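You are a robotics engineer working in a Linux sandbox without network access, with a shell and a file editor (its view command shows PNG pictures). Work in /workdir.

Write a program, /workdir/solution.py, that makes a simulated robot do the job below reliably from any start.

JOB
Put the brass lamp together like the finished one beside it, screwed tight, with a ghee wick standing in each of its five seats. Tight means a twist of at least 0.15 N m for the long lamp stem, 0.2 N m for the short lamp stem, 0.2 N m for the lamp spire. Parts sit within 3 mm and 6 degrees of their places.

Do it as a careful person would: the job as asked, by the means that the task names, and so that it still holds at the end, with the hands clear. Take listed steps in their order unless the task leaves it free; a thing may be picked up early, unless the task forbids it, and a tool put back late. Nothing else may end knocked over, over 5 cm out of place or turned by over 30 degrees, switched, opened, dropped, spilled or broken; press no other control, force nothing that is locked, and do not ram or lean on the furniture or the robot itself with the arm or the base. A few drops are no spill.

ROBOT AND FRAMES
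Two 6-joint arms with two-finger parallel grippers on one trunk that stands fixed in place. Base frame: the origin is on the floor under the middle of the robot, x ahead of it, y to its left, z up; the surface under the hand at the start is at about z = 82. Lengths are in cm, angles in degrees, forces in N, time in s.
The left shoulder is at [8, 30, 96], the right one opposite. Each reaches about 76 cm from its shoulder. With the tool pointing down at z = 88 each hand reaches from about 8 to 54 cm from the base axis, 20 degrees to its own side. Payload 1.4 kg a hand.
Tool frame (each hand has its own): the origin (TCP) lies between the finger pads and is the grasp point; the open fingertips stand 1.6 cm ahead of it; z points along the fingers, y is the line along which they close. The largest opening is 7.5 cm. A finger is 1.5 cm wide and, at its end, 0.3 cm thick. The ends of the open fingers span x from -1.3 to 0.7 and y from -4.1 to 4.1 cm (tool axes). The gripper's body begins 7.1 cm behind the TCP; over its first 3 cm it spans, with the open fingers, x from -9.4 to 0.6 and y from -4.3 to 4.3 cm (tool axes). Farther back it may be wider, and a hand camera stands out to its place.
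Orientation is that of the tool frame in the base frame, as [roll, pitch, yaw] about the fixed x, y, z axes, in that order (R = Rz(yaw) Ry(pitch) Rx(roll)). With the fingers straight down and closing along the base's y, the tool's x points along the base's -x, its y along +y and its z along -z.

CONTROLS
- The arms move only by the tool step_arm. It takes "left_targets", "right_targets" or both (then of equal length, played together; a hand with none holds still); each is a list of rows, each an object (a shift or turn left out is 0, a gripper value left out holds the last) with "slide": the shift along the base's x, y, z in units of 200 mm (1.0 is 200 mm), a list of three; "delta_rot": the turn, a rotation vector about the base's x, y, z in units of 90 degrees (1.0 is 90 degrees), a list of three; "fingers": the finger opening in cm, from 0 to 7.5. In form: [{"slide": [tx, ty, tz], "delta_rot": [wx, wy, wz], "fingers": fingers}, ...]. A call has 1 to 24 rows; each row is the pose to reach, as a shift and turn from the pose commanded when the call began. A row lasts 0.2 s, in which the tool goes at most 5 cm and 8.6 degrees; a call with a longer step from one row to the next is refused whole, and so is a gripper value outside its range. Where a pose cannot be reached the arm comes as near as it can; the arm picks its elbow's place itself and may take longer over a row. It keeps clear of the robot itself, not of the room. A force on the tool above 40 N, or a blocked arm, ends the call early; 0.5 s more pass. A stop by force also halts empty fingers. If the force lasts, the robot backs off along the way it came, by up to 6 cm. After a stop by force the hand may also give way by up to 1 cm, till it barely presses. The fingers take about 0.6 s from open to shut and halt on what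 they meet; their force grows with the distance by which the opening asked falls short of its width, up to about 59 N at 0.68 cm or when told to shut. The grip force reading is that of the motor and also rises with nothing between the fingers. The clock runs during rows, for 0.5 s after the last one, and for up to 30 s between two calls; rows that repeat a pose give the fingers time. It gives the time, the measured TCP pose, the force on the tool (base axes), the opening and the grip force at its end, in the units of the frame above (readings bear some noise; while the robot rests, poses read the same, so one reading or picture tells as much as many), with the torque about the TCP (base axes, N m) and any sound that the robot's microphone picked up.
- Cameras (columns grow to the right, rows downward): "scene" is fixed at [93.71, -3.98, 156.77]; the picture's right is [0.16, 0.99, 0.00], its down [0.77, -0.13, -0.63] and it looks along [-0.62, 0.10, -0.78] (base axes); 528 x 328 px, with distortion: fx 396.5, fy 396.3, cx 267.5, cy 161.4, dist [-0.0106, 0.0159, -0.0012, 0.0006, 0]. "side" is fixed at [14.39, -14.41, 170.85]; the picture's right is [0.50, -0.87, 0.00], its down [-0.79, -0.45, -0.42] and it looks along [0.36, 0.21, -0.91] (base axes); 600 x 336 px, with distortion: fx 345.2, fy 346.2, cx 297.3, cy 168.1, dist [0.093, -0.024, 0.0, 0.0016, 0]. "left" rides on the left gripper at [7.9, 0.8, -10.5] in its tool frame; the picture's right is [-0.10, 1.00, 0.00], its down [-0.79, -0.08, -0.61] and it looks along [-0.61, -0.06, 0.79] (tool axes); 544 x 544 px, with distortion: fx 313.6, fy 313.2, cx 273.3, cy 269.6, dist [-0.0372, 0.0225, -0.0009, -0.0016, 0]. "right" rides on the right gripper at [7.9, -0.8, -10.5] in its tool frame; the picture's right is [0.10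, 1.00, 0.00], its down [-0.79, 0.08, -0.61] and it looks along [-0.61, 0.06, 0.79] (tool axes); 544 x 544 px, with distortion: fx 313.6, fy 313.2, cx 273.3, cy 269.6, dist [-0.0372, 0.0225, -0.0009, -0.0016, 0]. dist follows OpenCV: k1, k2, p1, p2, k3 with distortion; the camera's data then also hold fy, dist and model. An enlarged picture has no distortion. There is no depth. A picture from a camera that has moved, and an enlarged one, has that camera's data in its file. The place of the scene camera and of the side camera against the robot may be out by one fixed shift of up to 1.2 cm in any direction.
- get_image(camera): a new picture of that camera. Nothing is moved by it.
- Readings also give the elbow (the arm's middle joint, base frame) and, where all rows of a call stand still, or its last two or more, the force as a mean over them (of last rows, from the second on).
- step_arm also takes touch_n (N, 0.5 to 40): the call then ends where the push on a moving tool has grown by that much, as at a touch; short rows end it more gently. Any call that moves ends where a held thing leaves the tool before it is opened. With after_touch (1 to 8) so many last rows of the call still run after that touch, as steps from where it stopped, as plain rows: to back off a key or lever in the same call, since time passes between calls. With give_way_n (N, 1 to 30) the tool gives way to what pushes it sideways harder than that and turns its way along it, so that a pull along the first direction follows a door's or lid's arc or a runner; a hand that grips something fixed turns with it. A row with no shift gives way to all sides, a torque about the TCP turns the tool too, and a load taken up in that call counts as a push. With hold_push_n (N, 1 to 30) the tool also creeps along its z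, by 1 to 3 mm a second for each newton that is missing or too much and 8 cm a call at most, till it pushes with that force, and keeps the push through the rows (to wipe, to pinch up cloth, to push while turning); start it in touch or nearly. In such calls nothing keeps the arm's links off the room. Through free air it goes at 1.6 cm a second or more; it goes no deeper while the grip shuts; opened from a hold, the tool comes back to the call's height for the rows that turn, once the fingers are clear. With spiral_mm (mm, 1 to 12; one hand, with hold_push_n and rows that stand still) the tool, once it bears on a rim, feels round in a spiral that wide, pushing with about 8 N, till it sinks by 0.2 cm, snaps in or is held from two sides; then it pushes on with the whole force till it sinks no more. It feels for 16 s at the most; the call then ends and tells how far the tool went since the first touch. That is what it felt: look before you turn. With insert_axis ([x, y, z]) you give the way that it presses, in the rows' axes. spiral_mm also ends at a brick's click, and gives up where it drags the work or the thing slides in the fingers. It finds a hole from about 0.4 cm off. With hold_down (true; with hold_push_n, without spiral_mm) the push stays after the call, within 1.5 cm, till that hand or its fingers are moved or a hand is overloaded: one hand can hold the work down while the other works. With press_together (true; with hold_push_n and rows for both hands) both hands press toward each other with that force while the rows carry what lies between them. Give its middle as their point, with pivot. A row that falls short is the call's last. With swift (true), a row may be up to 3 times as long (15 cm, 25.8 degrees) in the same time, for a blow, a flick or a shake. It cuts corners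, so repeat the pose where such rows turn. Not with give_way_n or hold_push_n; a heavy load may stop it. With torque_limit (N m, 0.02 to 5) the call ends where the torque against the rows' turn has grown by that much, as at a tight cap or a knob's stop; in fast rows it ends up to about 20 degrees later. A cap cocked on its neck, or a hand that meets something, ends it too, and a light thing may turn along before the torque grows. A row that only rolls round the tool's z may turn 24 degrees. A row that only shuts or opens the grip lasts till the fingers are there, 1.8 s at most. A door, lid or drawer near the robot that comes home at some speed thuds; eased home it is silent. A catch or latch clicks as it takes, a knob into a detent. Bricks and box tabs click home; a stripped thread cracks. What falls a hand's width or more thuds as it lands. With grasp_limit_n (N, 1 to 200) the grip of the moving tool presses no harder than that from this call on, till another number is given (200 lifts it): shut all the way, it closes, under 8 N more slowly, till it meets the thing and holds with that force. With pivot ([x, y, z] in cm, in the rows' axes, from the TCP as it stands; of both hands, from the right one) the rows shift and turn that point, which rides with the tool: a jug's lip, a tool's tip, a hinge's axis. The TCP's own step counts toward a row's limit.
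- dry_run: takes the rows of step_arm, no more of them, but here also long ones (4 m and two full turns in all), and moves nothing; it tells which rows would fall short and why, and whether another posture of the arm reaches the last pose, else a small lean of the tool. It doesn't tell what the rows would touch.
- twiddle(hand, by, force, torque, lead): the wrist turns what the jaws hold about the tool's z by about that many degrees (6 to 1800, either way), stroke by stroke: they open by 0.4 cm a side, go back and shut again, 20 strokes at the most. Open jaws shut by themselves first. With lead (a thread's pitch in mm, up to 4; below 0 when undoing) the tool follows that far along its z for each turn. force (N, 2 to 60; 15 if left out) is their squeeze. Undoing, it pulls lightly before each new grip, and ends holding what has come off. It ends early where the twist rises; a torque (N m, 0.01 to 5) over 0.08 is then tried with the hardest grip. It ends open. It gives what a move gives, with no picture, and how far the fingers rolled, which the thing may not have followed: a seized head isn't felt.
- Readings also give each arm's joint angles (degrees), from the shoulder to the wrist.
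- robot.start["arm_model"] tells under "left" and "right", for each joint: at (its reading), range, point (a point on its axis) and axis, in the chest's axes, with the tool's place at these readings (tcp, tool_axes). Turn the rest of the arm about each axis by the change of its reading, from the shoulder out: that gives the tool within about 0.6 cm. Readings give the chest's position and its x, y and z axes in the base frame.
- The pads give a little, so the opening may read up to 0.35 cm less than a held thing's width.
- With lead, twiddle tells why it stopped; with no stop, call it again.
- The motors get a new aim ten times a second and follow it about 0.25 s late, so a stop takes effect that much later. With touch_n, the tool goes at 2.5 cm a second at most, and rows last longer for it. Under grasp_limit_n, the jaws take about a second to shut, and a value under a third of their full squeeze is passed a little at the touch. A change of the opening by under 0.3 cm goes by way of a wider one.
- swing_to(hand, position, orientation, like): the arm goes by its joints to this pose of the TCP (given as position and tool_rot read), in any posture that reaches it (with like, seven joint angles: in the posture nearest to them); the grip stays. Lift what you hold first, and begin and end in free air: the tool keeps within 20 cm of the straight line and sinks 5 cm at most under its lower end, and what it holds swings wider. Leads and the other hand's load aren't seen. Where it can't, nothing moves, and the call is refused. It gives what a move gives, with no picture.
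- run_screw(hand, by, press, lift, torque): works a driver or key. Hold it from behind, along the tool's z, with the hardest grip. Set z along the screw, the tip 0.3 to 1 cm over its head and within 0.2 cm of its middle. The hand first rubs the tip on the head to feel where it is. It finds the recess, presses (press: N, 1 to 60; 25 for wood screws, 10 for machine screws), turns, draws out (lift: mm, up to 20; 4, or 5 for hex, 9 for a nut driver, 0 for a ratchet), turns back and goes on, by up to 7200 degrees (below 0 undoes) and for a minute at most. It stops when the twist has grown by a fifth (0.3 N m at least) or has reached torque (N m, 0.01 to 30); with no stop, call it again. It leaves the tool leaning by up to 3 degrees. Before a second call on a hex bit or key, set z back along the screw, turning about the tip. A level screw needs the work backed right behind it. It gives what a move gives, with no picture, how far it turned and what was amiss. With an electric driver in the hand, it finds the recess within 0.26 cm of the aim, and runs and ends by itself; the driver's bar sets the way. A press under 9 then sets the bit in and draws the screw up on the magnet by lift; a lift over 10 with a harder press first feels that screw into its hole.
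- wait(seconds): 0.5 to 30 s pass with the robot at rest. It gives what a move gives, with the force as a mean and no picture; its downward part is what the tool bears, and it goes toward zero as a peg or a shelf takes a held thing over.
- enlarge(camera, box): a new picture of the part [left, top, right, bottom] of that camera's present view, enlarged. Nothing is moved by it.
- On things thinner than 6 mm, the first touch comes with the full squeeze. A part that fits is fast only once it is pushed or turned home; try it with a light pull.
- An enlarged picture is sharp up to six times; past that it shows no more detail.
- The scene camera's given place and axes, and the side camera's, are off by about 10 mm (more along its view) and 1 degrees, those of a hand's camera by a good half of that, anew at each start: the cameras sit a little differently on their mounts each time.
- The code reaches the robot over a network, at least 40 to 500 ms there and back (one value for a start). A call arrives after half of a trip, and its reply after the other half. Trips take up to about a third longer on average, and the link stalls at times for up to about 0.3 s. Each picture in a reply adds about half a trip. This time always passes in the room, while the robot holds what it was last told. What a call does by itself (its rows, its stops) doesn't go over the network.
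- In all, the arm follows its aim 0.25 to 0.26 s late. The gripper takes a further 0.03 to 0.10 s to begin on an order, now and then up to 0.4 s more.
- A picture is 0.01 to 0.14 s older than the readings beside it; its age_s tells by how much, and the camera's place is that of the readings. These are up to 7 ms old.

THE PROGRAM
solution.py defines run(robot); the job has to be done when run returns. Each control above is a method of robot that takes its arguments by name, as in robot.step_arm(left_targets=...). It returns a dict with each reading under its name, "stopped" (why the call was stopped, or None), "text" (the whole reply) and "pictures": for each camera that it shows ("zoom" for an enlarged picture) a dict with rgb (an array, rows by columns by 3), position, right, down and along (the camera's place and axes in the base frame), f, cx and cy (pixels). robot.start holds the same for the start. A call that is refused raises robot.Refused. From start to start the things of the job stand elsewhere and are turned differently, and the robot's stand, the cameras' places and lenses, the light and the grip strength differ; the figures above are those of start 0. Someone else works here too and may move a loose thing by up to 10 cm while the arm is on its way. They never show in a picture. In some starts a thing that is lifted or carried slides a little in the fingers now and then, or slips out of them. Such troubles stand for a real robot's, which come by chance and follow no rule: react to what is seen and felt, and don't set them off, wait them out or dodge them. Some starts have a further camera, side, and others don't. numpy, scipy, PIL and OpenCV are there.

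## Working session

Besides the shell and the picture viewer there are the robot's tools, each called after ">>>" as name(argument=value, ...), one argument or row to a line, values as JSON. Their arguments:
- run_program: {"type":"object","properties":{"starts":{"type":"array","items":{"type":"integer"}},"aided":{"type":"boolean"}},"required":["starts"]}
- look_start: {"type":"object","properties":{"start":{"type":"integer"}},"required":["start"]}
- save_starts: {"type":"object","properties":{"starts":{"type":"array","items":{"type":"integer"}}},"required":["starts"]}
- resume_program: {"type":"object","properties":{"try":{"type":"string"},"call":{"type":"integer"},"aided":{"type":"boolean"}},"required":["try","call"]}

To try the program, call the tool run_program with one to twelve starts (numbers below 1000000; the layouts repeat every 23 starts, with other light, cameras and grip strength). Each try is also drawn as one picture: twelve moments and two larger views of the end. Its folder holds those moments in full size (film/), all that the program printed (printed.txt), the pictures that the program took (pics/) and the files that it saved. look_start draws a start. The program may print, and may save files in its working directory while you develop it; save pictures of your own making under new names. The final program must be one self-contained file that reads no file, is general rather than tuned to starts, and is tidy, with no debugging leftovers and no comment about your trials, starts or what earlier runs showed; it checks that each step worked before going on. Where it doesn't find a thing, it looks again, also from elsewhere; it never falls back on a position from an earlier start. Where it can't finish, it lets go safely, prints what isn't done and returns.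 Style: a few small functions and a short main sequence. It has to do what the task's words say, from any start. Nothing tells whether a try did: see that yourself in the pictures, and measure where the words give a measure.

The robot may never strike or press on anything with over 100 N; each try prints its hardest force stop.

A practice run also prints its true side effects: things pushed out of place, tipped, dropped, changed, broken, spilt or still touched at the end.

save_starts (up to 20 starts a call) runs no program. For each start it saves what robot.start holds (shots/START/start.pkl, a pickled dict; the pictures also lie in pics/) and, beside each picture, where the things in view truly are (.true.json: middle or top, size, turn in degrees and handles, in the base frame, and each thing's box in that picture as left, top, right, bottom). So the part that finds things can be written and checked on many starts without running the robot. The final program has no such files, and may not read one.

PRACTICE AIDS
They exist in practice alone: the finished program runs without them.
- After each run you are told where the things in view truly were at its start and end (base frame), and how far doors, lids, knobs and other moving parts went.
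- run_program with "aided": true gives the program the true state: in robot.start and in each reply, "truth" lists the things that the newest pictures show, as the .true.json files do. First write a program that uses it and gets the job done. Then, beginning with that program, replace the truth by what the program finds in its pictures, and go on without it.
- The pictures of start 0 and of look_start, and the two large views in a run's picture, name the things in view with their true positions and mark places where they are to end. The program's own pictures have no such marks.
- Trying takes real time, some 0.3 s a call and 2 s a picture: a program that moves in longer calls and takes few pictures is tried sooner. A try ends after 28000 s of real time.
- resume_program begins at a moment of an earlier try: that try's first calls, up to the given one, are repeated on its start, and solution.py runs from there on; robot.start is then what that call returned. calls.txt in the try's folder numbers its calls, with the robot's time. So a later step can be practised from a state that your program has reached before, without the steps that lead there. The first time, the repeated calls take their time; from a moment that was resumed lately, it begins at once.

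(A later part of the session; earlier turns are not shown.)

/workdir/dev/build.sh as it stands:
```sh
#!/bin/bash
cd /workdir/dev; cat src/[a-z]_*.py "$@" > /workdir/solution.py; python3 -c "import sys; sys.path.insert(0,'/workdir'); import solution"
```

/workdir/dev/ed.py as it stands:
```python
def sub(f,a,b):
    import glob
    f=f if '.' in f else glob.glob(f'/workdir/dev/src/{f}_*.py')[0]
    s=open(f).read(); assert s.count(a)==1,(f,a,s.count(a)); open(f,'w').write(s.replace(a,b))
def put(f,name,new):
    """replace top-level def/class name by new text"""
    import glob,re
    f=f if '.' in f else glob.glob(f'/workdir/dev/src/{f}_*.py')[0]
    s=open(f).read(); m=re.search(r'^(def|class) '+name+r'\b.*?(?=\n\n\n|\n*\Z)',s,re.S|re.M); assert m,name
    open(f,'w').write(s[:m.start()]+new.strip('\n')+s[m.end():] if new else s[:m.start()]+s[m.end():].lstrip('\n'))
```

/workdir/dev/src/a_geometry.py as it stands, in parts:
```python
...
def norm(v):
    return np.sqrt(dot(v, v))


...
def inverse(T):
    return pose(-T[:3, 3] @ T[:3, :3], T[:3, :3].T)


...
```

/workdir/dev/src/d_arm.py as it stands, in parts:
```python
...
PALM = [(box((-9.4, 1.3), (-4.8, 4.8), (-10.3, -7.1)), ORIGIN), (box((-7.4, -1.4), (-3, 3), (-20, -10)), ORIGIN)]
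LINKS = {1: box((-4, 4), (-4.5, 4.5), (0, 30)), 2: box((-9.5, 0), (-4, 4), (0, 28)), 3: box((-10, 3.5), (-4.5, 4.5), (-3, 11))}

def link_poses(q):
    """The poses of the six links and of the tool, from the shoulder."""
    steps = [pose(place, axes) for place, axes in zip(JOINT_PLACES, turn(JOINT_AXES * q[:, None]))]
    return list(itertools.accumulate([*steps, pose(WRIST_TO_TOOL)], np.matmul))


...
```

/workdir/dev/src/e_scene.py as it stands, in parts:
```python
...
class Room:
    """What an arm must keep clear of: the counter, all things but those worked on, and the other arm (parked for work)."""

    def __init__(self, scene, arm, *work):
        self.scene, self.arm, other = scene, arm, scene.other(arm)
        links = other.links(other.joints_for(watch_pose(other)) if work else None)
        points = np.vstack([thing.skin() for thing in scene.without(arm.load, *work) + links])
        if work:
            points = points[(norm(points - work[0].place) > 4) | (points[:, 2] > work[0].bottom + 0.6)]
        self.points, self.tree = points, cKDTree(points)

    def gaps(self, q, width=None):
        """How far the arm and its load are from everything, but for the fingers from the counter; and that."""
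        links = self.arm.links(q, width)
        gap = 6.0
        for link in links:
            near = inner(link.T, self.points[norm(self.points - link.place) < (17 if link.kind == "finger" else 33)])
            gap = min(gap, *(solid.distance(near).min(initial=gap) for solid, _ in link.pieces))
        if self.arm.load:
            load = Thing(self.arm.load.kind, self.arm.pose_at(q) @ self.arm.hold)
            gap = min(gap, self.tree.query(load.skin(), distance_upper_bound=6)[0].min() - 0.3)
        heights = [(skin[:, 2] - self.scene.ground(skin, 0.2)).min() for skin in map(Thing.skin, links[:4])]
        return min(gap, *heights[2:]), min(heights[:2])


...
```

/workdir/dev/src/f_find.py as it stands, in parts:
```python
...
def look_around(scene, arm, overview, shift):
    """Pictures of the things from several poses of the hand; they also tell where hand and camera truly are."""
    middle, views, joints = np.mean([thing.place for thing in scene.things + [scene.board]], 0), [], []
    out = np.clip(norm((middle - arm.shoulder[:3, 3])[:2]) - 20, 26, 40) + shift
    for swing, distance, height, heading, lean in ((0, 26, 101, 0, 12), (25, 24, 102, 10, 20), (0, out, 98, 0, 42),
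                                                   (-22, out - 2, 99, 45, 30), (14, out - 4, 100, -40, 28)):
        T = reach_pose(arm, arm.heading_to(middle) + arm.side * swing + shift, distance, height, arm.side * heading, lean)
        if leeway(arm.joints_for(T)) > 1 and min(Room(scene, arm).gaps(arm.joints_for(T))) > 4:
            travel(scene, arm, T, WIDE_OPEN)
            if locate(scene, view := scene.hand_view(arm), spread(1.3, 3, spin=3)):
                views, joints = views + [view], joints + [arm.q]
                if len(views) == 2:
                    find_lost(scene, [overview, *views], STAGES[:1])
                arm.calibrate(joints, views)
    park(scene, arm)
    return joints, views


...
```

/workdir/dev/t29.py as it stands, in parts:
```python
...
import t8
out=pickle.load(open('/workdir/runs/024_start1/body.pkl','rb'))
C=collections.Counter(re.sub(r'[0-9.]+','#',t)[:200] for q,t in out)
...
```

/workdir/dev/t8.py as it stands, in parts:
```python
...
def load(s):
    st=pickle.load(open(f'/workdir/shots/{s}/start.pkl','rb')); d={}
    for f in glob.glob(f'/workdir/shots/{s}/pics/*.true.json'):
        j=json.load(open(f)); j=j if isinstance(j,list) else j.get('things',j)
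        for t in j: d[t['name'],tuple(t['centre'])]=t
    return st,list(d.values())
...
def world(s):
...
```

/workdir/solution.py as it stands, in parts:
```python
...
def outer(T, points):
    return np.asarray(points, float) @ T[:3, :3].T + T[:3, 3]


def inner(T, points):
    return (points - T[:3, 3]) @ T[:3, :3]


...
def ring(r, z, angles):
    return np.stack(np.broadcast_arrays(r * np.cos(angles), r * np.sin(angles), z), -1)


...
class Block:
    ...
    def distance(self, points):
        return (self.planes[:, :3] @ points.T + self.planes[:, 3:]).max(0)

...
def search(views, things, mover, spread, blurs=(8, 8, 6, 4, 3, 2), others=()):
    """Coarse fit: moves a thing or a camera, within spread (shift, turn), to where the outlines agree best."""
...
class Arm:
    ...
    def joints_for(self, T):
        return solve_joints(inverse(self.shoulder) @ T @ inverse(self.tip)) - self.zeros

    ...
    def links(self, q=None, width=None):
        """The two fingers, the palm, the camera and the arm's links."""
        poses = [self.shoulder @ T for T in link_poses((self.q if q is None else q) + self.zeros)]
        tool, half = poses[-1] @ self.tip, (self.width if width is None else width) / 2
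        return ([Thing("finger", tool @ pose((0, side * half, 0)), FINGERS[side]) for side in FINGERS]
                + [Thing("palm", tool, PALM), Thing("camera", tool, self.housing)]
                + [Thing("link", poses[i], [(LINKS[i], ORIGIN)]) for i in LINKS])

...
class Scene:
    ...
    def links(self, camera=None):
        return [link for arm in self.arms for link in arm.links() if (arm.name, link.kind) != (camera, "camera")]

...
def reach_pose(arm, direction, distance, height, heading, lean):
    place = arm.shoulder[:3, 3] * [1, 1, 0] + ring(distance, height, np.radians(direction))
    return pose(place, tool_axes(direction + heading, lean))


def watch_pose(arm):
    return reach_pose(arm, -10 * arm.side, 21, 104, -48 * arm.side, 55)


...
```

```bash
cd /workdir/dev && cat exp9.py; cat t8.py; cat fake.py; cat dbg.py dbg2.py exp7.py; cat rp.py
```

```text
def run(robot):
    sc=Scene(robot); a=sc.left; rng=np.random.default_rng(int(abs(robot.start['left_position'][0]*100))); out=[]
    for b in sc.arms: b.glide(moved(b.T,10*UP))
    a.follow([a.joints_for(reach_pose(a,-10,30,104,0,30))]); sc.right.follow([sc.right.joints_for(reach_pose(sc.right,-25,35,108,0,30))])
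    body=np.array([(x,y,z) for x in np.arange(-8,12.1,1) for y in np.arange(-42,42.1,1) for z in (84,86.5,89.3)]+[(3*np.cos(t),3*np.sin(t),z) for t in np.arange(0,6.2,.4) for z in range(89,140)])
    while len(out)<450:
        T=pose(rng.uniform((12,-15,83),(34,45,106)),tool_axes(rng.uniform(-180,180),rng.uniform(-50,60))); q=a.joints_for(T)
        if leeway(q)<3: continue
        g=[min(s.distance(inner(l.T,body)).min() for s,_ in l.pieces) for l in a.links(q)]
        if not -2<min(g)<7 or (np.argmin(g)<4 and rng.random()<.6): continue
        shift,by=difference(link_poses(q)[-1],link_poses(a.aim)[-1]); rows=[]
        for qq in np.linspace(a.aim,q,5)[1:]:
            shift,by=difference(link_poses(qq)[-1],link_poses(a.aim)[-1]); rows.append({"slide":(shift/20).tolist(),"delta_rot":(by/90).tolist()})
        try: out.append((q,robot.dry_run(left_targets=rows)['text']))
        except robot.Refused as e: out.append((q,'REFUSED '+str(e)))
    pickle.dump(out,open('body.pkl','wb'))
import sys; sys.path.insert(0,'/workdir')
from solution import *
import json,glob
from multiprocessing import Pool
def load(s):
    st=pickle.load(open(f'/workdir/shots/{s}/start.pkl','rb')); d={}
    for f in glob.glob(f'/workdir/shots/{s}/pics/*.true.json'):
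        j=json.load(open(f)); j=j if isinstance(j,list) else j.get('things',j)
        for t in j: d[t['name'],tuple(t['centre'])]=t
    return st,list(d.values())
class R: pass
def world(s):
    r=R(); r.start,truth=load(s); sc=Scene(r); th=truth_things(truth)
    for t in truth:
        if t['name'] in NAMES and t['tilt']>0:
            p=np.array([*t['centre'][:2],82.]); th.append(at_rest(Thing(NAMES[t['name']],pose()),turn((t['yaw']-90)*UP)@turn([0,t['tilt'],0]),p))
    sc.things=[t for t in th if t.kind!='board']; sc.board=([t for t in th if t.kind=='board']+[Thing('board',pose([41.5,-1,82]))])[0]
    sc.all('foot')[0].kind='lamp'
    pts=np.vstack([t.place for t in sc.things]+[sc.board.skin()])[:,:2]
    sc.zone=Block([(x,y,z) for x,y in pts for z in (0,200)])
    for a in sc.arms: a.q=a.joints_for(reach_pose(a,15*a.side,20,101,-65*a.side,28))
    return sc
def one(s):
    sc=world(s); t0=time.time(); o=f'{s}: r{norm((sc.lamp.place-sc.left.shoulder[:3,3])[:2]):.0f} d{norm(sc.lamp.place-sc.all("finished lamp")[0].place):.0f} '
    def bring(th,place,rise):
        nonlocal o
        goal=th.placed(sc.lamp.T@pose(place)); o+='| '+th.kind[:2]+' '
        for k in range(4):
            m=next_move(sc,th,goal,rise)
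            if not m.ease: o+='FAIL '; break
            o+=f'{m.arm.name[0].upper()}{m.take.lean}'+(f'>{m.leave.lean}' if th.lies else '')+(f'({m.take.ease:.1f})' if m.take.ease<1 else '')+' '; th.T=m.goal.T
            if m.goal is goal: break
        th.T=goal.T
        if th.kind in PUSH:
            try: l,h=widest_sweep(sc,th); o+=f'[{l} {h[0]-h[-1]:.0f}]'
            except Trouble: o+='[NONE]'
        sc.things.remove(th); sc.lamp.pieces=sc.lamp.pieces+pieces_at(th.kind,place)
    for k in list(LEVEL)[1:]:
        loose=[t for t in sc.things if t.kind in GRIP]
        for th in loose:
            if th.kind!=k and max(handiness(sc,a,th,None,*loose) for a in sc.arms)<.6:
                m=best_move_aside(sc,th); o+=f'<{th.kind[:2]} '+(f'{m.arm.name[0]}{m.take.lean}>{m.leave.lean} {m.ease:.1f}' if m.ease else 'no')+'> '
                if m.ease: th.T=m.goal.T
        bring(sc.all(k)[0],LEVEL[k]*UP,sc.lamp.skin()[:,2].max()-82-LEVEL[k]+1.5)
    for i,p in enumerate(WICK_PLACES):
        sc.lamp.T=pose(sc.lamp.place,turn((sc.left.heading_to(sc.lamp.place)+180+20-72*i)*UP))
        bring(min(sc.all('wick'),key=lambda w:norm(w.place-sc.left.shoulder[:3,3])),p,2)
    return o+f' t{time.time()-t0:.0f}'
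if __name__=='__main__':
    sc=world(0); print(sc.right.q,leeway(sc.right.q))
    for o in Pool(2).imap(one,[int(x) for x in sys.argv[1:]] or range(23)): print(o,flush=True)
# kinematic dry test of the whole sequence, no vision
import sys; sys.path.insert(0,'/workdir')
import solution as S
from solution import *
import t8, traceback
from multiprocessing import Pool
class Fake:
    class Refused(Exception): pass
    def __init__(s,st):
        s.start=st; s.t=0; s.n=0; s.T={a:pose(st[a+'_position'],Rotation.from_euler('xyz',st[a+'_tool_rot'],degrees=True).as_matrix()) for a in('left','right')}; s.w={a:7.5 for a in s.T}
    def step_arm(s,**k):
        a='left' if 'left_targets' in k else 'right'; rows=k[a+'_targets']; T0=s.T[a]; s.n+=1; s.t+=.2*len(rows)+.8
        for r in rows:
            T=moved(T0,np.array(r['slide'])*20,np.array(r['delta_rot'])*90); d=difference(T,s.T[a])
            assert norm(d[0])<=5 and norm(d[1])<=8.6,d
            assert leeway(solve_joints(pose(-np.array([6,30*(1 if a=='left' else -1),96]))@T))>-1.01
            s.T[a]=T; s.w[a]=r.get('fingers',s.w[a])
        return {**s.start,'stopped':None,'text':'',a+'_grasp_force':9,a+'_position':T[:3,3],a+'_tool_rot':Rotation.from_matrix(T[:3,:3]).as_euler('xyz',degrees=True),a+'_width':s.w[a]}
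def grip(arm,t): arm.send([],t.grip.width); return True
S.grip=grip; S.look=lambda *a,**k:[]; S.match=lambda *a:1; S.find_yaw=lambda sc:None
Arm.sag=lambda s,q:0*q; Arm.lag=lambda s,q:0*q
_stroke=S.stroke; _co=S.carry_out; O=[]
S.check=lambda *a:[]
def stroke(sc,part,lean,h,push,shift=np.array([.3,.5,0])):
    _stroke(sc,part,lean,h,push,shift+[.2,.3,0])
    if part.kind!='lamp': part.T[2,3]=sc.lamp.at(LEVEL[part.kind])[2]
    if len(h)!=7: O.append(f'[{"T" if push==0 else ""}{lean} {h[0]-h[-1]:.0f}]')
    return 1
def co(sc,m,*a):
    O.append(f'{m.thing.kind[:2]}{m.arm.name[0].upper()}{m.take.lean}'+(f'>{m.leave.lean}' if m.thing.lies else '')+(f'({m.take.ease:.1f})' if m.take.ease<1 else '')+(f'/{m.leave.ease:.1f}' if m.leave.ease<1 else '')+('' if a else '*')); _co(sc,m,*a)
_roll=S.roll
def roll(sc,t):
    arm,P=S.rolling_path(sc,t); _roll(sc,t); d=unit((P[3]-P[1])[:3,3]); deep=norm(outer(P[1],FINGER_OUTLINE[3])-t.at(t.grip.height))>t.grip.width/2
    O.append(f'roll{arm.name[0]}{bearing(d):.0f}{"D" if deep else "s"}l{np.degrees(np.arccos(-P[1][2,2])):.0f}e{ease(Room(sc,arm,t),P,SHUT):.1f}'); t.T=moved(t.T,d*(6 if deep else 2.5))
S.roll=roll; S.stroke=stroke; S.carry_out=co
def one(s):
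    O.clear(); w=t8.world(s); r=Fake(w.robot.start); t0=time.process_time()
    def survey(sc,shift):
        if sc.zone:
            if len(O)>1 and 'roll' in O[-2] and len(O)<12: return
            raise End()
        sc.things,sc.board,sc.zone,sc.home=w.things,w.board,w.zone,w.lamp.place.copy(); w.home=sc.home
        for a in sc.arms: leave_start(sc,a); park(sc,a)
    def attempt(sc,f,*a):
        try: f(sc,*a); return True
        except Trouble as t: O.append(f'!!{t} {[f.name for f in traceback.extract_tb(t.__traceback__)][2:]}')
    S.survey=survey; S.attempt=attempt; S.print=lambda *a:O.append('OK')
    try: S.run(r)
    except End: pass
    except Exception: O.append(traceback.format_exc())
    return f'{s}: '+' '.join(O)+f' {(w.lamp.place-w.home)[:2]} d{norm(w.lamp.place-w.all("finished lamp")[0].place):.1f} b{w.board_distance(w.lamp.place)-5.6:.1f} t{r.t:.0f} cpu{time.process_time()-t0:.0f}'
if __name__=='__main__':
    for o in Pool(2).imap(one,[int(x) for x in sys.argv[1:]] or range(23)): print(o,flush=True)


# ---- development only
import pickle, time
np.set_printoptions(precision=2, suppress=True, linewidth=220)
NAMES={'lamp foot':'foot','lamp collar':'collar','oil dish':'dish','ghee wick':'wick','long lamp stem':'long stem','short lamp stem':'short stem','lamp spire':'spire','finished brass lamp':'finished lamp','lamp board':'board'}
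def truth_things(truth):
    out=[]
    for t in truth:
        if t['name'] in NAMES and t['tilt']==0:
            k=NAMES[t['name']]; T=pose([*t['centre'][:2],t['foot_top_z'][0]],turn([0,0,t['yaw']]))
            if k in('dish','finished lamp'): T=T@pose([0,.7,0],turn([0,0,-90]))
            if k=='board': T=T@pose([0,0,0],turn([0,0,90]))
            out.append(Thing(k,T))
    return out
def draw(v,things,S=1):
    im=cv2.resize(np.ascontiguousarray(v.rgb[...,::-1]),None,fx=S,fy=S,interpolation=cv2.INTER_CUBIC)
    for t in things:
        P,m,o,rim=v.edges(t,things)
        for (x,y),r in zip((v.project(P)+.5)*S-.5,rim): cv2.circle(im,(int(x*8),int(y*8)),5,(255,0,0) if r else (255,0,255),-1,cv2.LINE_AA,3)
    return im
def mont(ims,cols,f='/workdir/pics/m.png'):
    h=max(i.shape[0] for i in ims); w=max(i.shape[1] for i in ims)
    W=np.zeros((h*((len(ims)+cols-1)//cols),w*cols,3),'u1')
    for k,i in enumerate(ims): W[k//cols*h:k//cols*h+i.shape[0],k%cols*w:k%cols*w+i.shape[1]]=i
    cv2.imwrite(f,W)
class Spy:
    def __init__(s,r): s.r=r; s.start=r.start; s.Refused=r.Refused; s.n=0; s.now=dict(r.start); s.f=None if type(r).__name__=='Replay' else open('rec.pkl','wb'); s.rec('start',{},r.start)
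    def __getattr__(s,name):
        if name.startswith('__'): raise AttributeError(name)
        def f(**k):
            s.n+=1; a=getattr(s.r,name)(**k); s.now.update(a); s.rec(name,k,a)
            if a.get('stopped'): print(f'[{s.n}] STOPPED',a['stopped'])
            extra=[l for l in a.get('text','').split('\n') if not l.startswith(('left','right','time','chest','taken','stops so far','stopped')) and 'f, cx' not in l]
            if extra: print(f'[{s.n}] TEXT',extra)
            return a
        return f
    def rec(s,name,k,a):
        if s.f:
            a=dict(a); a['pictures']={c:{**p,'rgb':cv2.imencode('.png',p['rgb'])[1]} for c,p in (a.get('pictures') or {}).items()}
            pickle.dump((name,k,a),s.f); s.f.flush()
    def __getstate__(s): return {'n':s.n}
    def true(s,kind): return [(t['centre'],t['yaw'],t['tilt'],t['foot_top_z'][0]) for t in s.now.get('truth',[]) if NAMES.get(t['name'])==kind]

def load_rec(f):
    out=[]; f=open(f,'rb')
    while 1:
        try: n,k,a=pickle.load(f)
        except EOFError: return out
        for p in a['pictures'].values(): p['rgb']=cv2.imdecode(p['rgb'],1)
        out.append((n,k,a))
class End(BaseException): pass
class Replay:
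    replay=True
    class Refused(Exception): pass
    def __init__(s,run): s.log=load_rec(f'/workdir/runs/{run}/rec.pkl'); s.start=s.log[0][2]; s.i=0
    def __getattr__(s,name):
        def f(**k):
            while name!='step_arm' and s.i+1<len(s.log) and s.log[s.i+1][0]=='step_arm': s.i+=1
            if name=='step_arm' and s.i+1<len(s.log) and (s.log[s.i+1][0]!=name or set(k)!=set(s.log[s.i+1][1]) or len([*k.values()][0])==1<len([*s.log[s.i+1][1].values()][0])-2): return s.log[max(j for j in range(s.i+1) if s.log[j][0] in('start',name))][2]
            s.i+=1
            if s.i>=len(s.log) or s.log[s.i][0]!=name: raise End(f'diverged at {s.i}')
            return s.log[s.i][2]
        return f
def all_truth(log,upto=10**9):
    d={}
    for n,k,a in log[:upto]:
        for t in a.get('truth') or []:
            if t['name'] in NAMES: d[t['name'],round(t['centre'][0]/2)*(t['name']=='ghee wick'),round(t['centre'][1]/2)*(t['name']=='ghee wick')]=t
    return list(d.values())
def centre(t):
    if t.kind in('dish','finished lamp'): return outer(t.T,[0,0,1.3 if t.kind=='dish' else 13.1])
    return t.at(np.vstack([s.skin+o for s,o in t.pieces])[:,2].max()/2)
def versus(t,truth):
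    c=[u for u in truth if NAMES.get(u['name'])==t.kind]
    if not c: return np.full(3,99.),0
    f=lambda u: np.array(u['centre'])+(turn([0,0,u['yaw']])@[0,.7,0])*(t.kind in('dish','finished lamp'))
    u=min(c,key=lambda u:norm(f(u)-centre(t))); return centre(t)-f(u),t.tilt-u['tilt']

# ---- development tracing
import os, traceback
G_={'ims':[],'spy':None}
def state_of(scene):
    def pcs(t): 
        allp=[s for k in PIECES for s,o in PIECES[k]]
        return [(allp.index(s),o) for s,o in t.pieces]
    th=lambda L:[(t.kind,t.T,pcs(t)) for t in L]
    return dict(things=th(scene.things),home=scene.home,board=scene.board.T,cam=scene.camera.T,lenses=scene.lenses,zone=scene.zone.skin,to_do=scene.to_do,done=scene.done,
        arms=[{k:getattr(a,k) for k in('shoulder','zeros','tip','aim','miss','trim','lift','hold')}|{'mount':a.mount.T,'load':scene.things.index(a.load) if a.load else None,'housing':[s.skin for s,o in a.housing]} for a in scene.arms])
def restore(robot,f):
    d=pickle.load(open(f,'rb')); robot.start={**robot.start,'pictures':d['lenses']}; scene=Scene(robot)
    allp=[s for k in PIECES for s,o in PIECES[k]]; th=lambda L:[Thing(k,T,[(allp[i],o) for i,o in p]) for k,T,p in L]
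    scene.things,scene.home,scene.board.T,scene.zone=th(d['things']),d.get('home'),d['board'],Block(d['zone'])
    scene.camera.T,scene.done=d['cam'],[min(STEPS,key=lambda s:norm(np.subtract(s[1],p))) for k,p in d['done']]
    for a,s in zip(scene.arms,d['arms']):
        a.mount.T=s.pop('mount'); l=s.pop('load'); a.housing=[(Block(k),ORIGIN) for k in s.pop('housing')]; a.__dict__.update(s); a.load=None if l is None else scene.things[l]
    return scene
def P(*a):
    with open('log.txt','a') as f: print(f'[{G_["spy"].n}]',*a,file=f)
def save(scene,tag):
    n=G_['spy'].n; pickle.dump(state_of(scene),open(f'state{n}.pkl','wb')); P('STATE',tag,'t%.0f cpu%.0f real%.0f'%(G_['spy'].now['time'],time.process_time(),time.time()-G_['t0']))
def err(t):
    t=Thing('foot',t.T) if t.kind=='lamp' else t
    e,dt=versus(t,G_['spy'].now.get('truth') or []); return '' if e[0]==99 else f' e{e} dt{dt:.0f}'
_refine=refine
def refine(views,*a,**k):
    G_['views']=views; return _refine(views,*a,**k)
_look=look
def look(scene,arm,free,*a,**k):
    before={t:t.place.copy() for t in free}
    try: return _look(scene,arm,free,*a,**k)
    finally:
        vs=G_['views']; d=difference(arm.tip,np.eye(4))
        P(' look',arm.name[0],'tip %.2f %.1f'%(norm(d[0]),norm(d[1])),*[f'| {t.kind[:5]} m'+'/'.join('%.0f'%(100*match([v],t,scene.things)) for v in vs)+f' d{norm(t.place-before[t]):.2f} {t.place} tilt{t.tilt:.1f}{err(t)}' for t in free],*([f'hold{outer(arm.hold,arm.load.grip.height*UP)} trim{arm.trim+0*arm.q} sag{arm.sag(arm.q)[3]:.1f}'] if arm.load else []))
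        mont([cv2.resize(draw(v,scene.things+[scene.board]),None,fx=544/v.size[1],fy=544/v.size[1]) for v in vs],2 if len(vs)>1 else 1,f'look{G_["spy"].n:04d}.jpg')
def wrap(name,show=lambda *a,**k:'',after=lambda r,*a,**k:None):
    f=globals()[name]
    def g(*a,**k):
        s=show(*a,**k)
        if s is not None: P(name,s)
        r=f(*a,**k); s=after(r,*a,**k)
        if s is not None: P('  ->',name,s)
        return r
    globals()[name]=g
def tr(*kinds): return ' | '.join(f'{k} {G_["spy"].true(k)}' for k in kinds)
wrap('carry_out',lambda sc,m,*a:save(sc,'move') or f'{m.thing.kind} {m.arm.name} take{np.array(m.take)} leave{np.array(m.leave)} to {m.goal.place} tilt{m.goal.tilt:.0f}')
wrap('grip',lambda *a:None,lambda r,arm,t:f'w{arm.width} f{G_["spy"].now[arm.name+"_grasp_force"]} at{inner(arm.T,t.at(t.grip.height))}')
wrap('pick_up',lambda *a:None,lambda r,sc,arm,t,w:f'w{arm.width} short{arm.aim-arm.q-arm.sag(arm.q)} sag{arm.sag(arm.q)} {t.place}{err(t)}')
wrap('put_down'); wrap('fit_on',lambda sc,p,m,w:save(sc,'fit') or f'{p} {m:.2f}')
wrap('stroke',lambda *a:None,lambda r,sc,part,*a:f'{r} '+tr(part.kind,'foot'))
wrap('screw_tight',lambda sc,p:save(sc,'screw') or ''); wrap('turn_lamp'); wrap('free_hand',lambda sc,a:a.name); wrap('find_yaw',lambda sc:f'{bearing(sc.lamp.T[:,0]):.0f}',lambda r,sc:f'{bearing(sc.lamp.T[:,0]):.0f} '+tr('dish')); wrap('mount',lambda sc,k,p:save(sc,'mount') or k); wrap('set_wick',lambda sc:save(sc,'wick') or '')
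wrap('survey',after=lambda vs,sc,*a:f'{len(vs)} views lost {sc.lost} done {len(sc.done)} '+' '.join(f'\n     {t.kind[:5]} m{100*match(vs,t,sc.things):.0f} {t.place} tilt{t.tilt:.0f}{err(t)}' for t in sc.things))
def spy(robot,n=0):
    G_['spy']=Spy(robot); G_['spy'].n=n; G_['t0']=time.time(); return G_['spy']
wrap('roll',lambda sc,t:save(sc,'roll') or tr(t.kind),lambda r,sc,t:tr(t.kind))

_run=run; MAXTROUBLE=6
def attempt(scene,action,*a):
    try: action(scene,*a); return True
    except (Trouble,scene.robot.Refused) as t:
        P('TROUBLE',t,[f.name for f in traceback.extract_tb(t.__traceback__) if f.name!='g']); print(G_['spy'].n,'Trouble:',t)
        G_['nt']=G_.get('nt',0)+1
        if G_['nt']>=MAXTROUBLE: raise End()
        return False
def run(robot):
    try: _run(spy(robot))
    except End: pass
    except Exception: P(traceback.format_exc()); print(traceback.format_exc()[-300:])
    P('END t%.0f cpu%.0f real%.0f'%(G_['spy'].now['time'],time.process_time(),time.time()-G_['t0']))

import sys; sys.path.insert(0,'/workdir')
import solution as S
from solution import *
os.makedirs('/tmp/rp',exist_ok=True); os.chdir('/tmp/rp'); open('log.txt','w')
def at(run,state,call=None):
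    call=state if call is None else call
    r=Replay(run); r.i=call
    for n,k,a in r.log[:call+1]: r.start={**r.start,**a} if state is not None else r.start
    r=spy(r,call); sc=restore(r,f'/workdir/runs/{run}/state{state}.pkl') if state is not None else Scene(r)
    for a in sc.arms: a.has_moved=state is not None
    return sc
```

```bash
cd /workdir/dev && ./build.sh dbg.py && cat > t30.py <<'E'
import sys,re; sys.path.insert(0,'/workdir')
from solution import *
import t8
out=pickle.load(open('/workdir/runs/024_start1/body.pkl','rb'))
C=collections.Counter(re.sub(r'[0-9.]+','#',t)[:260] for q,t in out)
for t,c in C.most_common(8): print(c,repr(t))
a=t8.world(1).left
def pts(xs,ys,zs): return np.array(list(itertools.product(*[np.linspace(l,h,2+int(h-l)) for l,h in (xs,ys,zs)])))
beam=pts((-7,17),(-42,42),(84,87)); col=np.vstack([ring(r,z,np.arange(0,6.2,.3))+(6,30,0) for z in range(87,100) for r in (4,)])
mast=np.vstack([ring(3,z,np.arange(0,6.2,.3))+(-3,0,0) for z in range(87,140)])
rows=[]
for q,t in out:
    L=a.links(q)
    g=lambda P,LL:[min(s.distance(inner(l.T,P)).min() for s,_ in l.pieces) for l in LL]
    up=outer(L[4].T,pts((-0,0),(0,0),(0,26)))
    last=bool(re.search(r'[Rr]ow 4|rows.*4',t))
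    rows.append(('body' in t,last,g(beam,L[:4]+L[5:]),g(col,L[:4]+L[6:]),g(up,L[:4]),min(g(mast,L)),q,t))
pickle.dump(rows,open('/tmp/rows.pkl','wb'))
for r in rows:
    if r[0]: print(int(r[1]),np.round(r[2],1),np.round(r[3],1),np.round(r[4],1),round(r[5]),r[6].round(0),re.findall(r'ow \d',r[7]))
E
python3 t30.py
```

```text
405 'every row is in reach'
17 "left hand would fall short: row # (row #: the arm would meet the robot's body; short by # cm and # degrees; no clear posture reaches the last pose from here)"
7 "left hand would fall short: row # (row #: the arm would meet the robot's body; short by # cm and # degrees; no clear posture reaches the last pose from here; it does with the tool turned by [-#, #, #] degrees about the base axes)"
5 "left hand would fall short: row # (row #: the arm would meet the robot's body; short by # cm and # degrees; no clear posture reaches the last pose from here; it does with the tool turned by [#, #, #] degrees about the base axes)"
3 "left hand would fall short: row # (row #: the arm would meet the robot's body; short by # cm and # degrees; no clear posture reaches the last pose from here; it does with the tool turned by [-#, -#, -#] degrees about the base axes)"
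3 "left hand would fall short: row #, # (row #: the arm would meet the robot's body; short by # cm and # degrees; no clear posture reaches the last pose from here)"
3 "left hand would fall short: row # (row #: the arm would meet the robot's body; short by # cm and # degrees; no clear posture reaches the last pose from here; it does with the tool turned by [-#, #, -#] degrees about the base axes)"
2 'left hand would fall short: row # (row #: joint # at its end (# is at the shoulder); short by # cm and # degrees; another posture of the arm reaches the last pose)'
1 [-0.7 -0.8  2.3  8.1  9.6  8.4] [18.2  6.   9.7 13.6 12.8] [20.4  8.8 11.8 16.3] 3 [-69.  -4. 146.  36.   5. 115.] ['ow 4', 'ow 4']
1 [ 7.6  8.1  8.9  6.8 21.4 12.8] [6.2 8.2 5.5 1.7 9.5] [ 9.5 10.7  8.4  4.3] 19 [ 17. -49. 147.  42.  32. -33.] ['ow 4', 'ow 4']
1 [ 7.6  9.2  8.2  6.6 20.2 12.4] [ 7.9  8.1  7.3  0.8 10. ] [11.5 11.5 10.9  2.8] 20 [ 13. -47. 149.  37.  14. -15.] ['ow 4', 'ow 4']
1 [ 0.3  0.5  4.6  5.8 13.  10.4] [ 7.8  7.8  7.1 -0.1  9.7] [10.9 10.9 10.3  1.5] 20 [  8.  -6. 145.  48.   1.   6.] ['ow 4', 'ow 4']
1 [ 6.3  7.2 10.   8.2 17.4 14.1] [ 4.4  4.4  3.8 -0.2  5.9] [8.  8.  7.3 0.7] 15 [ 25. -70. 145.  61.  -9.  10.] ['ow 4', 'ow 4']
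1 [-0.2 -0.1  3.8  7.2 10.7  9.1] [21.   9.8 12.4 16.9 19.1] [20.5 11.2 12.7 16. ] 1 [-85.  12. 123.  51.   7.  48.] ['ow 4', 'ow 4']
1 [ 2.9  1.9  6.6 11.8 13.8 11.9] [10.   0.9  1.7  5.3  6. ] [12.6  2.6  4.   8. ] 9 [-42. -21. 143.  69.  10.  42.] ['ow 4', 'ow 4']
1 [ 5.1  5.1  9.7  8.5 20.7 14.1] [3.9 4.  3.2 0.4 5.5] [7.3 7.3 6.6 0.1] 11 [-57. -65. 144.  63.   3.  -4.] ['ow 4', 'ow 4']
1 [ 2.7 -1.  -1.2  4.9  7.8  4.9] [13.6  2.8  5.   8.4  5.7] [15.7  8.   7.1 10.4] 14 [-31.  -8. 160.  36.  29.  74.] ['ow 4', 'ow 4']
0 [-0.1  0.   4.5  3.1 17.   9.8] [-0.2  2.5 -1.6 -0.6  0.5] [ 3.   4.9 -0.2  1. ] 14 [-30. -73. 160.  72.  25. -48.] ['ow 3', 'ow 3']
1 [ 2.5  2.8  1.9 -1.1  8.2  4.3] [ 9.8 22.4 13.8 16.2 13.6] [14.6 23.8 15.6 18.3] 8 [-68.   2. 148.   3.  53. -58.] ['ow 4', 'ow 4']
0 [ 4.7  4.2  6.1  3.7 16.6  9.9] [ 5.   5.4  2.8 -0.8  3.7] [6.9 6.9 4.9 0.8] 8 [ 43. -72. 161.  42.  17. -14.] ['ow 3', 'ow 3']
1 [ 6.7  5.3  5.2 -1.   8.7  5.6] [14.9 22.5 14.5 15.6 15.9] [22.2 24.5 16.5 18.4] 10 [-63.   9. 137.  -9.  39. -34.] ['ow 4', 'ow 4']
1 [ 2.8  0.6  4.7  4.3 12.   9.8] [ 7.5  7.5  6.6 -1.   8.9] [10.  10.   9.3  1.1] 14 [-28. -27. 152.  40.   1.  -5.] ['ow 4', 'ow 4']
1 [ 4.7  4.4  5.4 12.  18.2 12.9] [-0.4  5.  -1.4  3.3  2. ] [2.1 7.  0.1 6.9] 5 [  97.  -59.  156.   76.  -32. -102.] ['ow 4', 'ow 4']
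1 [ 1.1  0.2  5.  11.2 13.2 12.5] [ 9.5 -0.5  0.9  5.4  2.5] [11.6  1.5  3.1  7.3] 11 [-11. -35. 154.  66.  13.  67.] ['ow 4', 'ow 4']
1 [ 1.3 -0.3  4.9  6.9 11.3 10.5] [9.  4.4 4.4 4.9 9.4] [12.   8.4  7.7  7.8] 15 [ 32.  -6. 144.  52.   6.  29.] ['ow 4', 'ow 4']
1 [10.   9.6  9.4  7.  21.2 13. ] [ 5.2  5.9  4.5 -0.9  7.2] [9.1 9.1 8.4 1.2] 12 [-45. -63. 149.  49.  31. -27.] ['ow 4', 'ow 4']
1 [ 7.1  7.1 15.5 12.9 26.6 21.8] [ 1.1 10.1  3.9  7.8 10. ] [ 4.1 12.2  5.4  9.2] 13 [ 14. -38. 134.  83.   2. -71.] ['ow 4', 'ow 4']
1 [-0.2 -0.1  4.7  4.6 12.  11.8] [ 0.7 10.8  2.3  5.6  3.8] [ 3.  12.8  4.3  7.6] 6 [ 48. -35. 156.  58.  11. -80.] ['ow 4', 'ow 4']
1 [-0.1 -0.2  6.9  7.9 12.7 13. ] [0.1 9.6 1.1 4.  4.7] [ 1.7 12.   3.5  6.5] 10 [-21. -30. 151.  62.  -4. -51.] ['ow 4', 'ow 4']
1 [-0.5 -0.6  0.7 -1.1  8.2  5.1] [18.1 35.9 27.4 29.5 27.5] [19.2 26.8 19.7 21.2] 1 [-91.  28. 111.  20.  52. -63.] ['ow 4', 'ow 4']
1 [-0.8  2.8 -0.4  5.7  8.   6.2] [ 1.5 10.5  2.5  4.3  7. ] [ 5.3 12.9  4.8  6.5] 20 [ 41.   4. 147.  53. -18. -34.] ['ow 4', 'ow 4']
1 [ 1.6 -0.   0.   6.5  7.5  1.8] [23.6 10.8 15.1 17.9 13.3] [18.7  9.7 11.9 14.4] 7 [-69.  19. 128.  57.  44.  57.] ['ow 4', 'ow 4']
1 [-0.7 -0.8 -0.3 -0.8  8.1  3.3] [ 5.9 18.4  9.8 12.9  8.9] [ 8.5 19.3 11.2 14.4] 4 [ -86.    3.  147.   44.   50. -108.] ['ow 4', 'ow 4']
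1 [ 0.4 -0.4  0.2  6.6  8.   1.9] [ 8.1  4.3  6.4  4.9 11.1] [11.3 11.  10.4  6.5] 6 [-71.  16. 130.  65.  11.  17.] ['ow 4', 'ow 4']
1 [-0.6  2.7  2.3  6.9 12.9  7.5] [ 6.6  9.1  7.5  6.4 12.7] [14.6 14.6 13.9  5.3] 19 [ 64.  36. 122.  66. -14. -14.] ['ow 4', 'ow 4']
1 [-0.6 -0.3  3.6  6.1 10.3  9.2] [11.5  1.5  2.9  6.6  6.3] [13.8  3.8  5.2  8.9] 3 [-77. -20. 154.  51.   5.  54.] ['ow 4', 'ow 4']
1 [ 4.7  4.7  9.5  8.5 24.6 20. ] [0.9 9.9 1.3 4.4 8.3] [ 3.2 11.8  3.3  6.3] 14 [ 29. -41. 138.  81.  35. -87.] ['ow 4', 'ow 4']
1 [ 3.7 -0.8  2.3  6.   9.1  7.8] [ 9.3  7.5  6.8  4.4 11.1] [11.6 11.6 11.   7.1] 16 [-36.   4. 140.  48.   5.  23.] ['ow 4', 'ow 4']
1 [ 0.6 -0.2  7.8  7.9 16.  13.8] [ 8.7 -0.9  0.1  4.6  1.8] [10.7  1.1  2.2  6.7] 11 [ -2. -42. 155.  68.   0.  74.] ['ow 4', 'ow 4']
0 [-0.4 -0.8 -1.4  4.9  7.2  0. ] [ 7.8 -1.  -0.5  3.1  3.1] [10.4  4.3  2.   5.8] 10 [-62.   2. 157.  55.  24.  31.] ['ow 3', 'ow 3']
1 [ 4.6 -0.3  2.4  7.2  8.1  5.5] [19.2 19.2 18.6 15.2 22.4] [20.  20.  19.3  8.4] 11 [-62.  43.  85.  82.   4.   7.] ['ow 4', 'ow 4']
1 [-0.8  1.1  2.   6.3  6.8  4.4] [18.3 35.6 27.  30.3 28.2] [17.5 26.3 17.3 18.5] 11 [-54.  31. 111.  35. -36. -95.] ['ow 4', 'ow 4']
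1 [ 2.8 -0.7  3.5  4.1 10.3  9.6] [13.5  3.1  4.9  8.8  8.8] [15.8  5.4  7.2 11. ] 18 [ 20. -17. 152.  42.  -4.  57.] ['ow 4', 'ow 4']
1 [-0.4  4.9  4.7  6.7 13.2 10.7] [ 7.7 10.7  7.   3.9 12.5] [11.6 13.3 11.   6.8] 20 [ 46.   2. 137.  51.  -5. -28.] ['ow 4', 'ow 4']
1 [ 3.8  3.1  8.2  7.2 19.5 13.1] [ 4.9  5.9  4.3 -1.   7.2] [8.2 8.2 7.6 1.5] 12 [-33. -47. 147.  55.  12. -23.] ['ow 4', 'ow 4']
1 [-0.4  0.1 -0.1  6.1  8.2  5.7] [ 1.2 11.4  2.9  6.1  3.6] [ 6.  13.6  5.   8.3] 17 [ 71. -12. 160.  49. -33. -62.] ['ow 4', 'ow 4']
0 [-0.8  4.9 -0.   5.8  8.3  6.8] [ 2.5 13.2  4.7  8.   5.7] [ 7.7 15.2  6.7 10. ] 13 [ 96. -15. 161.  38. -18. -82.] ['ow 3', 'ow 3']
1 [ 5.4  5.8  8.   5.8 16.5 12.1] [ 4.4  2.4  1.  -0.2  3.5] [6.2 5.8 5.1 1.8] 1 [ 64. -69. 151.  64. -40.  43.] ['ow 4', 'ow 4']
1 [ 3.7  3.7 10.7  9.5 23.1 16. ] [7.2 7.2 6.6 1.2 8.8] [9.8 9.8 9.1 2. ] 19 [ 16. -33. 138.  63.  -2.   8.] ['ow 4', 'ow 4']
1 [ 6.2  6.2 10.7  9.3 20.8 15. ] [6.6 6.6 5.9 0.5 8.1] [10.  10.   9.4  1.4] 12 [ 36. -59. 141.  59.  -2.   3.] ['ow 4', 'ow 4']
```

```bash
cd /workdir/dev && cat > t31.py <<'E'
import sys,re; sys.path.insert(0,'/workdir')
from solution import *
import t8
out=pickle.load(open('/workdir/runs/024_start1/body.pkl','rb'))
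a=t8.world(1).left
def pts(xs,ys,zs): return np.array(list(itertools.product(*[np.linspace(l,h,2+int(h-l)) for l,h in (xs,ys,zs)])))
y=np.array(['body' in t for q,t in out]); LL=[a.links(q) for q,t in out]
def G(P,idx): return np.array([min(s.distance(inner(L[i].T,P)).min() for i in idx for s,_ in L[i].pieces) for L in LL])
col=np.vstack([ring(4,z,np.arange(0,6.2,.3))+(6,30,0) for z in range(87,100)])
gc=G(col,range(4))
for X,Z in ((17,87),(16,87),(17,86),(16,86),(15,86),(17,85),(15,85)):
    gb=G(pts((-7,X),(-42,42),(Z-1,Z)),range(4))
    print(X,Z,'beam-only cases: hit',np.sort(gb[y&(gc>2)]).round(1),'\n   free',np.sort(gb[~y&(gc>2)])[:30].round(1))
gb=G(pts((-7,17),(-42,42),(86,87)),range(4))
print('col: hit',np.sort(gc[y&(gb>.3)]).round(1),'\n free',np.sort(gc[~y&(gb>.3)])[:30].round(1))
for q in [np.array([-27.3,-39.5,141,41.9,2.8,-1.2]),np.array([-35.5,-43.4,139.7,46,-3,4.8]),np.array([-21.8,-44.9,137.9,49.7,1,0]),np.array([-84.4,17.6,122.6,38.1,35,-86.3]),np.array([-84.4,17.6,122.6,38.1,-35,86.3]),a.joints_for(watch_pose(a))]+[a.joints_for(reach_pose(a,-30,d,h,hd,l)) for d,h,hd,l in ((26, 101, 0, 12), (24, 102, 10, 20), (20, 98, 0, 42),(18, 99, 45, 30), (16, 100, -40, 28),(26, 98, 0, 42),(24, 99, 45, 30), (22, 100, -40, 28))]:
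    LL=[a.links(q)]; print(q.round(),G(col,range(4)),G(pts((-7,17),(-42,42),(86,87)),range(4)))
E
python3 t31.py; grep -n "TROUBLE\|carry_out" ../runs/023_start93/log.txt | cut -c1-220; grep "body" ../runs/023_start93/printed.txt | cut -c1-250
```

```text
17 87 beam-only cases: hit [-1.2 -1.  -0.9 -0.8 -0.8 -0.8 -0.8 -0.8 -0.8 -0.7 -0.4 -0.4 -0.3 -0.3 -0.2 -0.1 -0. ] 
   free [-0.6 -0.4 -0.2 -0.2  0.1  0.2  0.2  0.3  0.4  0.5  0.6  0.6  0.7  0.8  1.   1.1  1.2  1.2  1.2  1.2  1.3  1.4  1.4  1.5  1.5  1.5  1.6  1.6  1.8  1.8]
16 87 beam-only cases: hit [-1.2 -0.9 -0.8 -0.8 -0.8 -0.7 -0.7 -0.6 -0.6 -0.5 -0.4 -0.4 -0.2 -0.2 -0.1 -0.   0.1] 
   free [-0.6 -0.4 -0.2  0.   0.1  0.1  0.7  0.8  1.   1.1  1.1  1.2  1.3  1.3  1.4  1.4  1.4  1.5  1.5  1.6  1.7  1.8  1.8  1.9  1.9  1.9  2.   2.   2.   2.1]
17 86 beam-only cases: hit [-1.  -0.9 -0.8 -0.8 -0.7 -0.7 -0.6 -0.6 -0.6 -0.6 -0.4 -0.3 -0.3 -0.1 -0.   0.1  0.4] 
   free [0.1 0.2 0.3 0.5 0.5 0.5 0.7 0.8 0.8 0.8 1.  1.  1.1 1.1 1.4 1.4 1.5 1.5 1.6 1.7 1.9 2.  2.1 2.2 2.2 2.2 2.2 2.2 2.3 2.3]
16 86 beam-only cases: hit [-0.8 -0.8 -0.8 -0.7 -0.7 -0.6 -0.6 -0.6 -0.6 -0.4 -0.4 -0.3 -0.1 -0.1  0.1  0.1  0.4] 
   free [0.2 0.2 0.3 0.5 0.5 0.8 1.3 1.3 1.4 1.4 1.5 1.5 1.6 1.8 1.8 2.  2.1 2.1 2.2 2.2 2.2 2.3 2.4 2.4 2.5 2.5 2.5 2.5 2.6 2.7]
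15 86 beam-only cases: hit [-0.9 -0.8 -0.7 -0.7 -0.6 -0.6 -0.3 -0.2 -0.1 -0.1 -0.   0.1  0.1  0.1  0.4  0.4  0.9] 
   free [0.2 0.2 0.5 0.5 0.8 0.9 1.5 1.7 2.1 2.1 2.1 2.2 2.2 2.3 2.3 2.4 2.5 2.5 2.6 2.6 2.7 2.7 2.8 2.8 2.9 2.9 3.  3.  3.1 3.1]
17 85 beam-only cases: hit [-1.1 -1.1 -0.8 -0.6 -0.6 -0.5 -0.4 -0.4 -0.3 -0.3 -0.1 -0.1 -0.1 -0.   0.1  0.1  0.8] 
   free [0.6 0.6 1.  1.  1.  1.1 1.1 1.4 1.4 1.5 1.6 1.6 1.7 1.7 1.7 1.8 1.8 2.  2.1 2.1 2.3 2.4 2.5 2.5 2.5 2.7 2.7 2.7 2.8 2.9]
15 85 beam-only cases: hit [-1.1 -1.1 -0.9 -0.7 -0.6 -0.1 -0.1 -0.  -0.   0.1  0.1  0.2  0.2  0.3  0.5  0.8  1. ] 
   free [0.9 1.1 1.2 1.4 1.5 1.6 2.2 2.2 2.4 2.5 2.6 2.6 2.7 2.8 2.8 2.8 2.9 2.9 3.  3.  3.2 3.3 3.4 3.4 3.4 3.4 3.5 3.5 3.6 3.6]
col: hit [-1.4 -1.  -1.  -0.9 -0.8 -0.2 -0.2 -0.1  0.4  0.5  0.8  0.9  0.9  1.1  1.2  1.7] 
 free [0.9 1.7 1.8 1.9 1.9 2.1 2.1 2.3 2.4 2.5 2.7 2.8 2.9 2.9 2.9 3.  3.1 3.4 3.4 3.4 3.5 3.6 3.7 3.7 3.7 3.8 3.9 4.  4.2 4.2]
[-27. -40. 141.  42.   3.  -1.] [1.47] [7.66]
[-36. -43. 140.  46.  -3.   5.] [0.65] [5.91]
[-22. -45. 138.  50.   1.   0.] [1.23] [8.32]
[-84.  18. 123.  38.  35. -86.] [14.54] [-0.98]
[-84.  18. 123.  38. -35.  86.] [14.54] [-0.96]
[ 21. -29. 121.  73. -54.  72.] [9.14] [11.33]
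[-30.  -4. 101.  71.   0.   0.] [13.94] [10.4]
[-31. -15. 108.  67.   4. -10.] [11.49] [10.36]
[-30. -48. 140.  46.   0.  -0.] [0.54] [7.57]
[-42. -32. 126.  69.  25. -53.] [6.03] [7.58]
[-19. -36. 125.  72. -21.  47.] [5.99] [8.37]
[-30. -32. 135.  35.   0.  -0.] [5.45] [9.32]
[-39. -19. 119.  61.  24. -50.] [9.8] [11.04]
[-22. -23. 119.  64. -20.  44.] [9.85] [8.4]
18:[39] carry_out long stem left take[  1.39 -39.84  40.    40.  ] leave[ 1.58 -3.56 40.   40.  ] to [43.16 26.62 85.8 ] tilt0
80:[195] carry_out collar left take[  1.19 -81.39  32.    32.  ] leave[ 1.58 -4.5  32.   32.  ] to [45.33 25.82 92.22] tilt0
96:[236] carry_out short stem left take[  1.6  -50.74  36.    36.  ] leave[ 1.6  -4.59 36.   36.  ] to [45.34 25.75 94.34] tilt0
158:[393] carry_out dish left take[  1.6  -32.27  36.    36.  ] leave[ 1.58 -3.36 36.   36.  ] to [43.82 26.72 98.56] tilt0
175:[433] carry_out spire left take[  1.58 -27.38  40.    40.  ] leave[ 1.58 -3.41 40.   40.  ] to [ 43.82  26.69 101.78] tilt0
177:[436] TROUBLE the left arm did not get there: out of reach ['attempt', 'assemble', 'mount', 'bring', 'carry_out', 'pick_up', 'reach_for', 'glide', 'follow', 'send']
193:[471] carry_out spire left take[  1.58 -27.23  40.    40.  ] leave[ 1.58 -3.43 40.   40.  ] to [ 43.81  26.68 101.78] tilt0
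195:[474] TROUBLE the left arm did not get there: out of reach ['attempt', 'assemble', 'mount', 'bring', 'carry_out', 'pick_up', 'reach_for', 'glide', 'follow', 'send']
211:[509] carry_out spire left take[  1.58 -27.41  40.    40.  ] leave[ 1.58 -3.51 40.   40.  ] to [ 43.79  26.68 101.78] tilt0
277:[667] carry_out wick left take[  1.52 -38.71  56.    56.  ] leave[  0.92 -39.52  56.    56.  ] to [42.16 32.69 99.22] tilt0
302:[720] carry_out wick left take[  1.54 -45.23  52.    52.  ] leave[  0.69 -41.    52.    52.  ] to [44.93 31.9  99.22] tilt0
317:[753] carry_out wick left take[  1.57 -53.    44.    44.  ] leave[  1.21 -17.07  44.    44.  ] to [40.22 29.66 99.22] tilt0
333:[790] carry_out wick left take[  1.55 -50.62  48.    48.  ] leave[ 1.06 28.44 48.   48.  ] to [40.92 24.27 99.22] tilt0
348:[825] carry_out wick right take[  1.6  175.15 -36.    81.28] leave[ 1.52 51.96 56.   56.  ] to [29.75 -1.59 82.9 ] tilt0
351:[832] TROUBLE the right arm did not get there: out of reach ['attempt', 'assemble', 'set_wick', 'bring', 'carry_out', 'pick_up', 'reach_for', 'glide', 'follow', 'send']
366:[873] carry_out wick right take[  1.6  175.21 -36.    81.93] leave[ 1.52 51.95 56.   56.  ] to [29.74 -1.57 82.9 ] tilt0
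369:[880] TROUBLE the right arm did not get there: out of reach ['attempt', 'assemble', 'set_wick', 'bring', 'carry_out', 'pick_up', 'reach_for', 'glide', 'follow', 'send']
373:[899] TROUBLE the left arm did not get there: out of reach ['attempt', 'assemble', 'survey', 'look_around', 'travel', 'follow', 'send']
388:[943] carry_out wick right take[  1.6  175.36 -36.    80.95] leave[ 1.52 51.7  56.   56.  ] to [29.72 -1.47 82.9 ] tilt0
391:[950] TROUBLE the right arm did not get there: out of reach ['attempt', 'assemble', 'set_wick', 'bring', 'carry_out', 'pick_up', 'reach_for', 'glide', 'follow', 'send']
```

```bash
cd /workdir/dev && cp -r src src_old6 && python3 - <<'E'
from ed import *
sub('d','''LINKS = {1:''','''# Points on the trunk's beam and round the arm's own base, from the left shoulder.
BODY = np.vstack([[(x, y, -9.7) for x in (0, 3.5, 7, 10.3) for y in range(-72, 13)],
                  *(ring(5.6, z, np.arange(0, 6.2, 0.25)) for z in range(-9, 4))])
LINKS = {1:''')
sub('e','''        links = self.arm.links(q, width)
        gap = 6.0
        for link in links:
            near = inner(link.T, self.points[norm(self.points - link.place) < (17 if link.kind == "finger" else 33)])
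''','''        links, gap = self.arm.links(q, width), 6.0
        body = outer(links[2].T @ inverse(link_poses(q)[-1]), BODY * (1, self.arm.side, 1))
        for link, points in [*itertools.product(links, [self.points]), *itertools.product(links[:4], [body])]:
            near = inner(link.T, points[norm(points - link.place) < (17 if link.kind == "finger" else 33)])
''')
sub('e','the counter, all things but those worked on, and the other arm (parked for work)','the counter, all things but those worked on, the trunk and the other arm (parked for work)')
sub('f','out = np.clip(norm((middle - arm.shoulder[:3, 3])[:2]) - 20, 26, 40) + shift','out = max(min(norm((middle - arm.shoulder[:3, 3])[:2]) - 20, 40) + shift, 27)')
E
python3 - <<'E'
import cv2,numpy as np
d='/workdir/runs/023_start51/'
import os; print(os.listdir(d)[:20], os.listdir(d+'pics')[:10])
E
```

```text
['look0681.jpg', 'look1159.jpg', 'look0102.jpg', 'look0709.jpg', 'look0613.jpg', 'state970.pkl', 'look0182.jpg', 'log.txt', 'look0861.jpg', 'film', 'look0057.jpg', 'look1121.jpg', 'look0122.jpg', 'look1236.jpg', 'look0599.jpg', 'look0406.jpg', 'look1157.jpg', 'state51.pkl', 'look0632.jpg', 'look0486.jpg'] ['1088_left.png', '681_zoom.json', '266_left.png', '687_left.png', '176_zoom.json', '090_zoom.json', '162_left.png', '703_zoom.png', '771_zoom.json', '611_zoom.json']
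```

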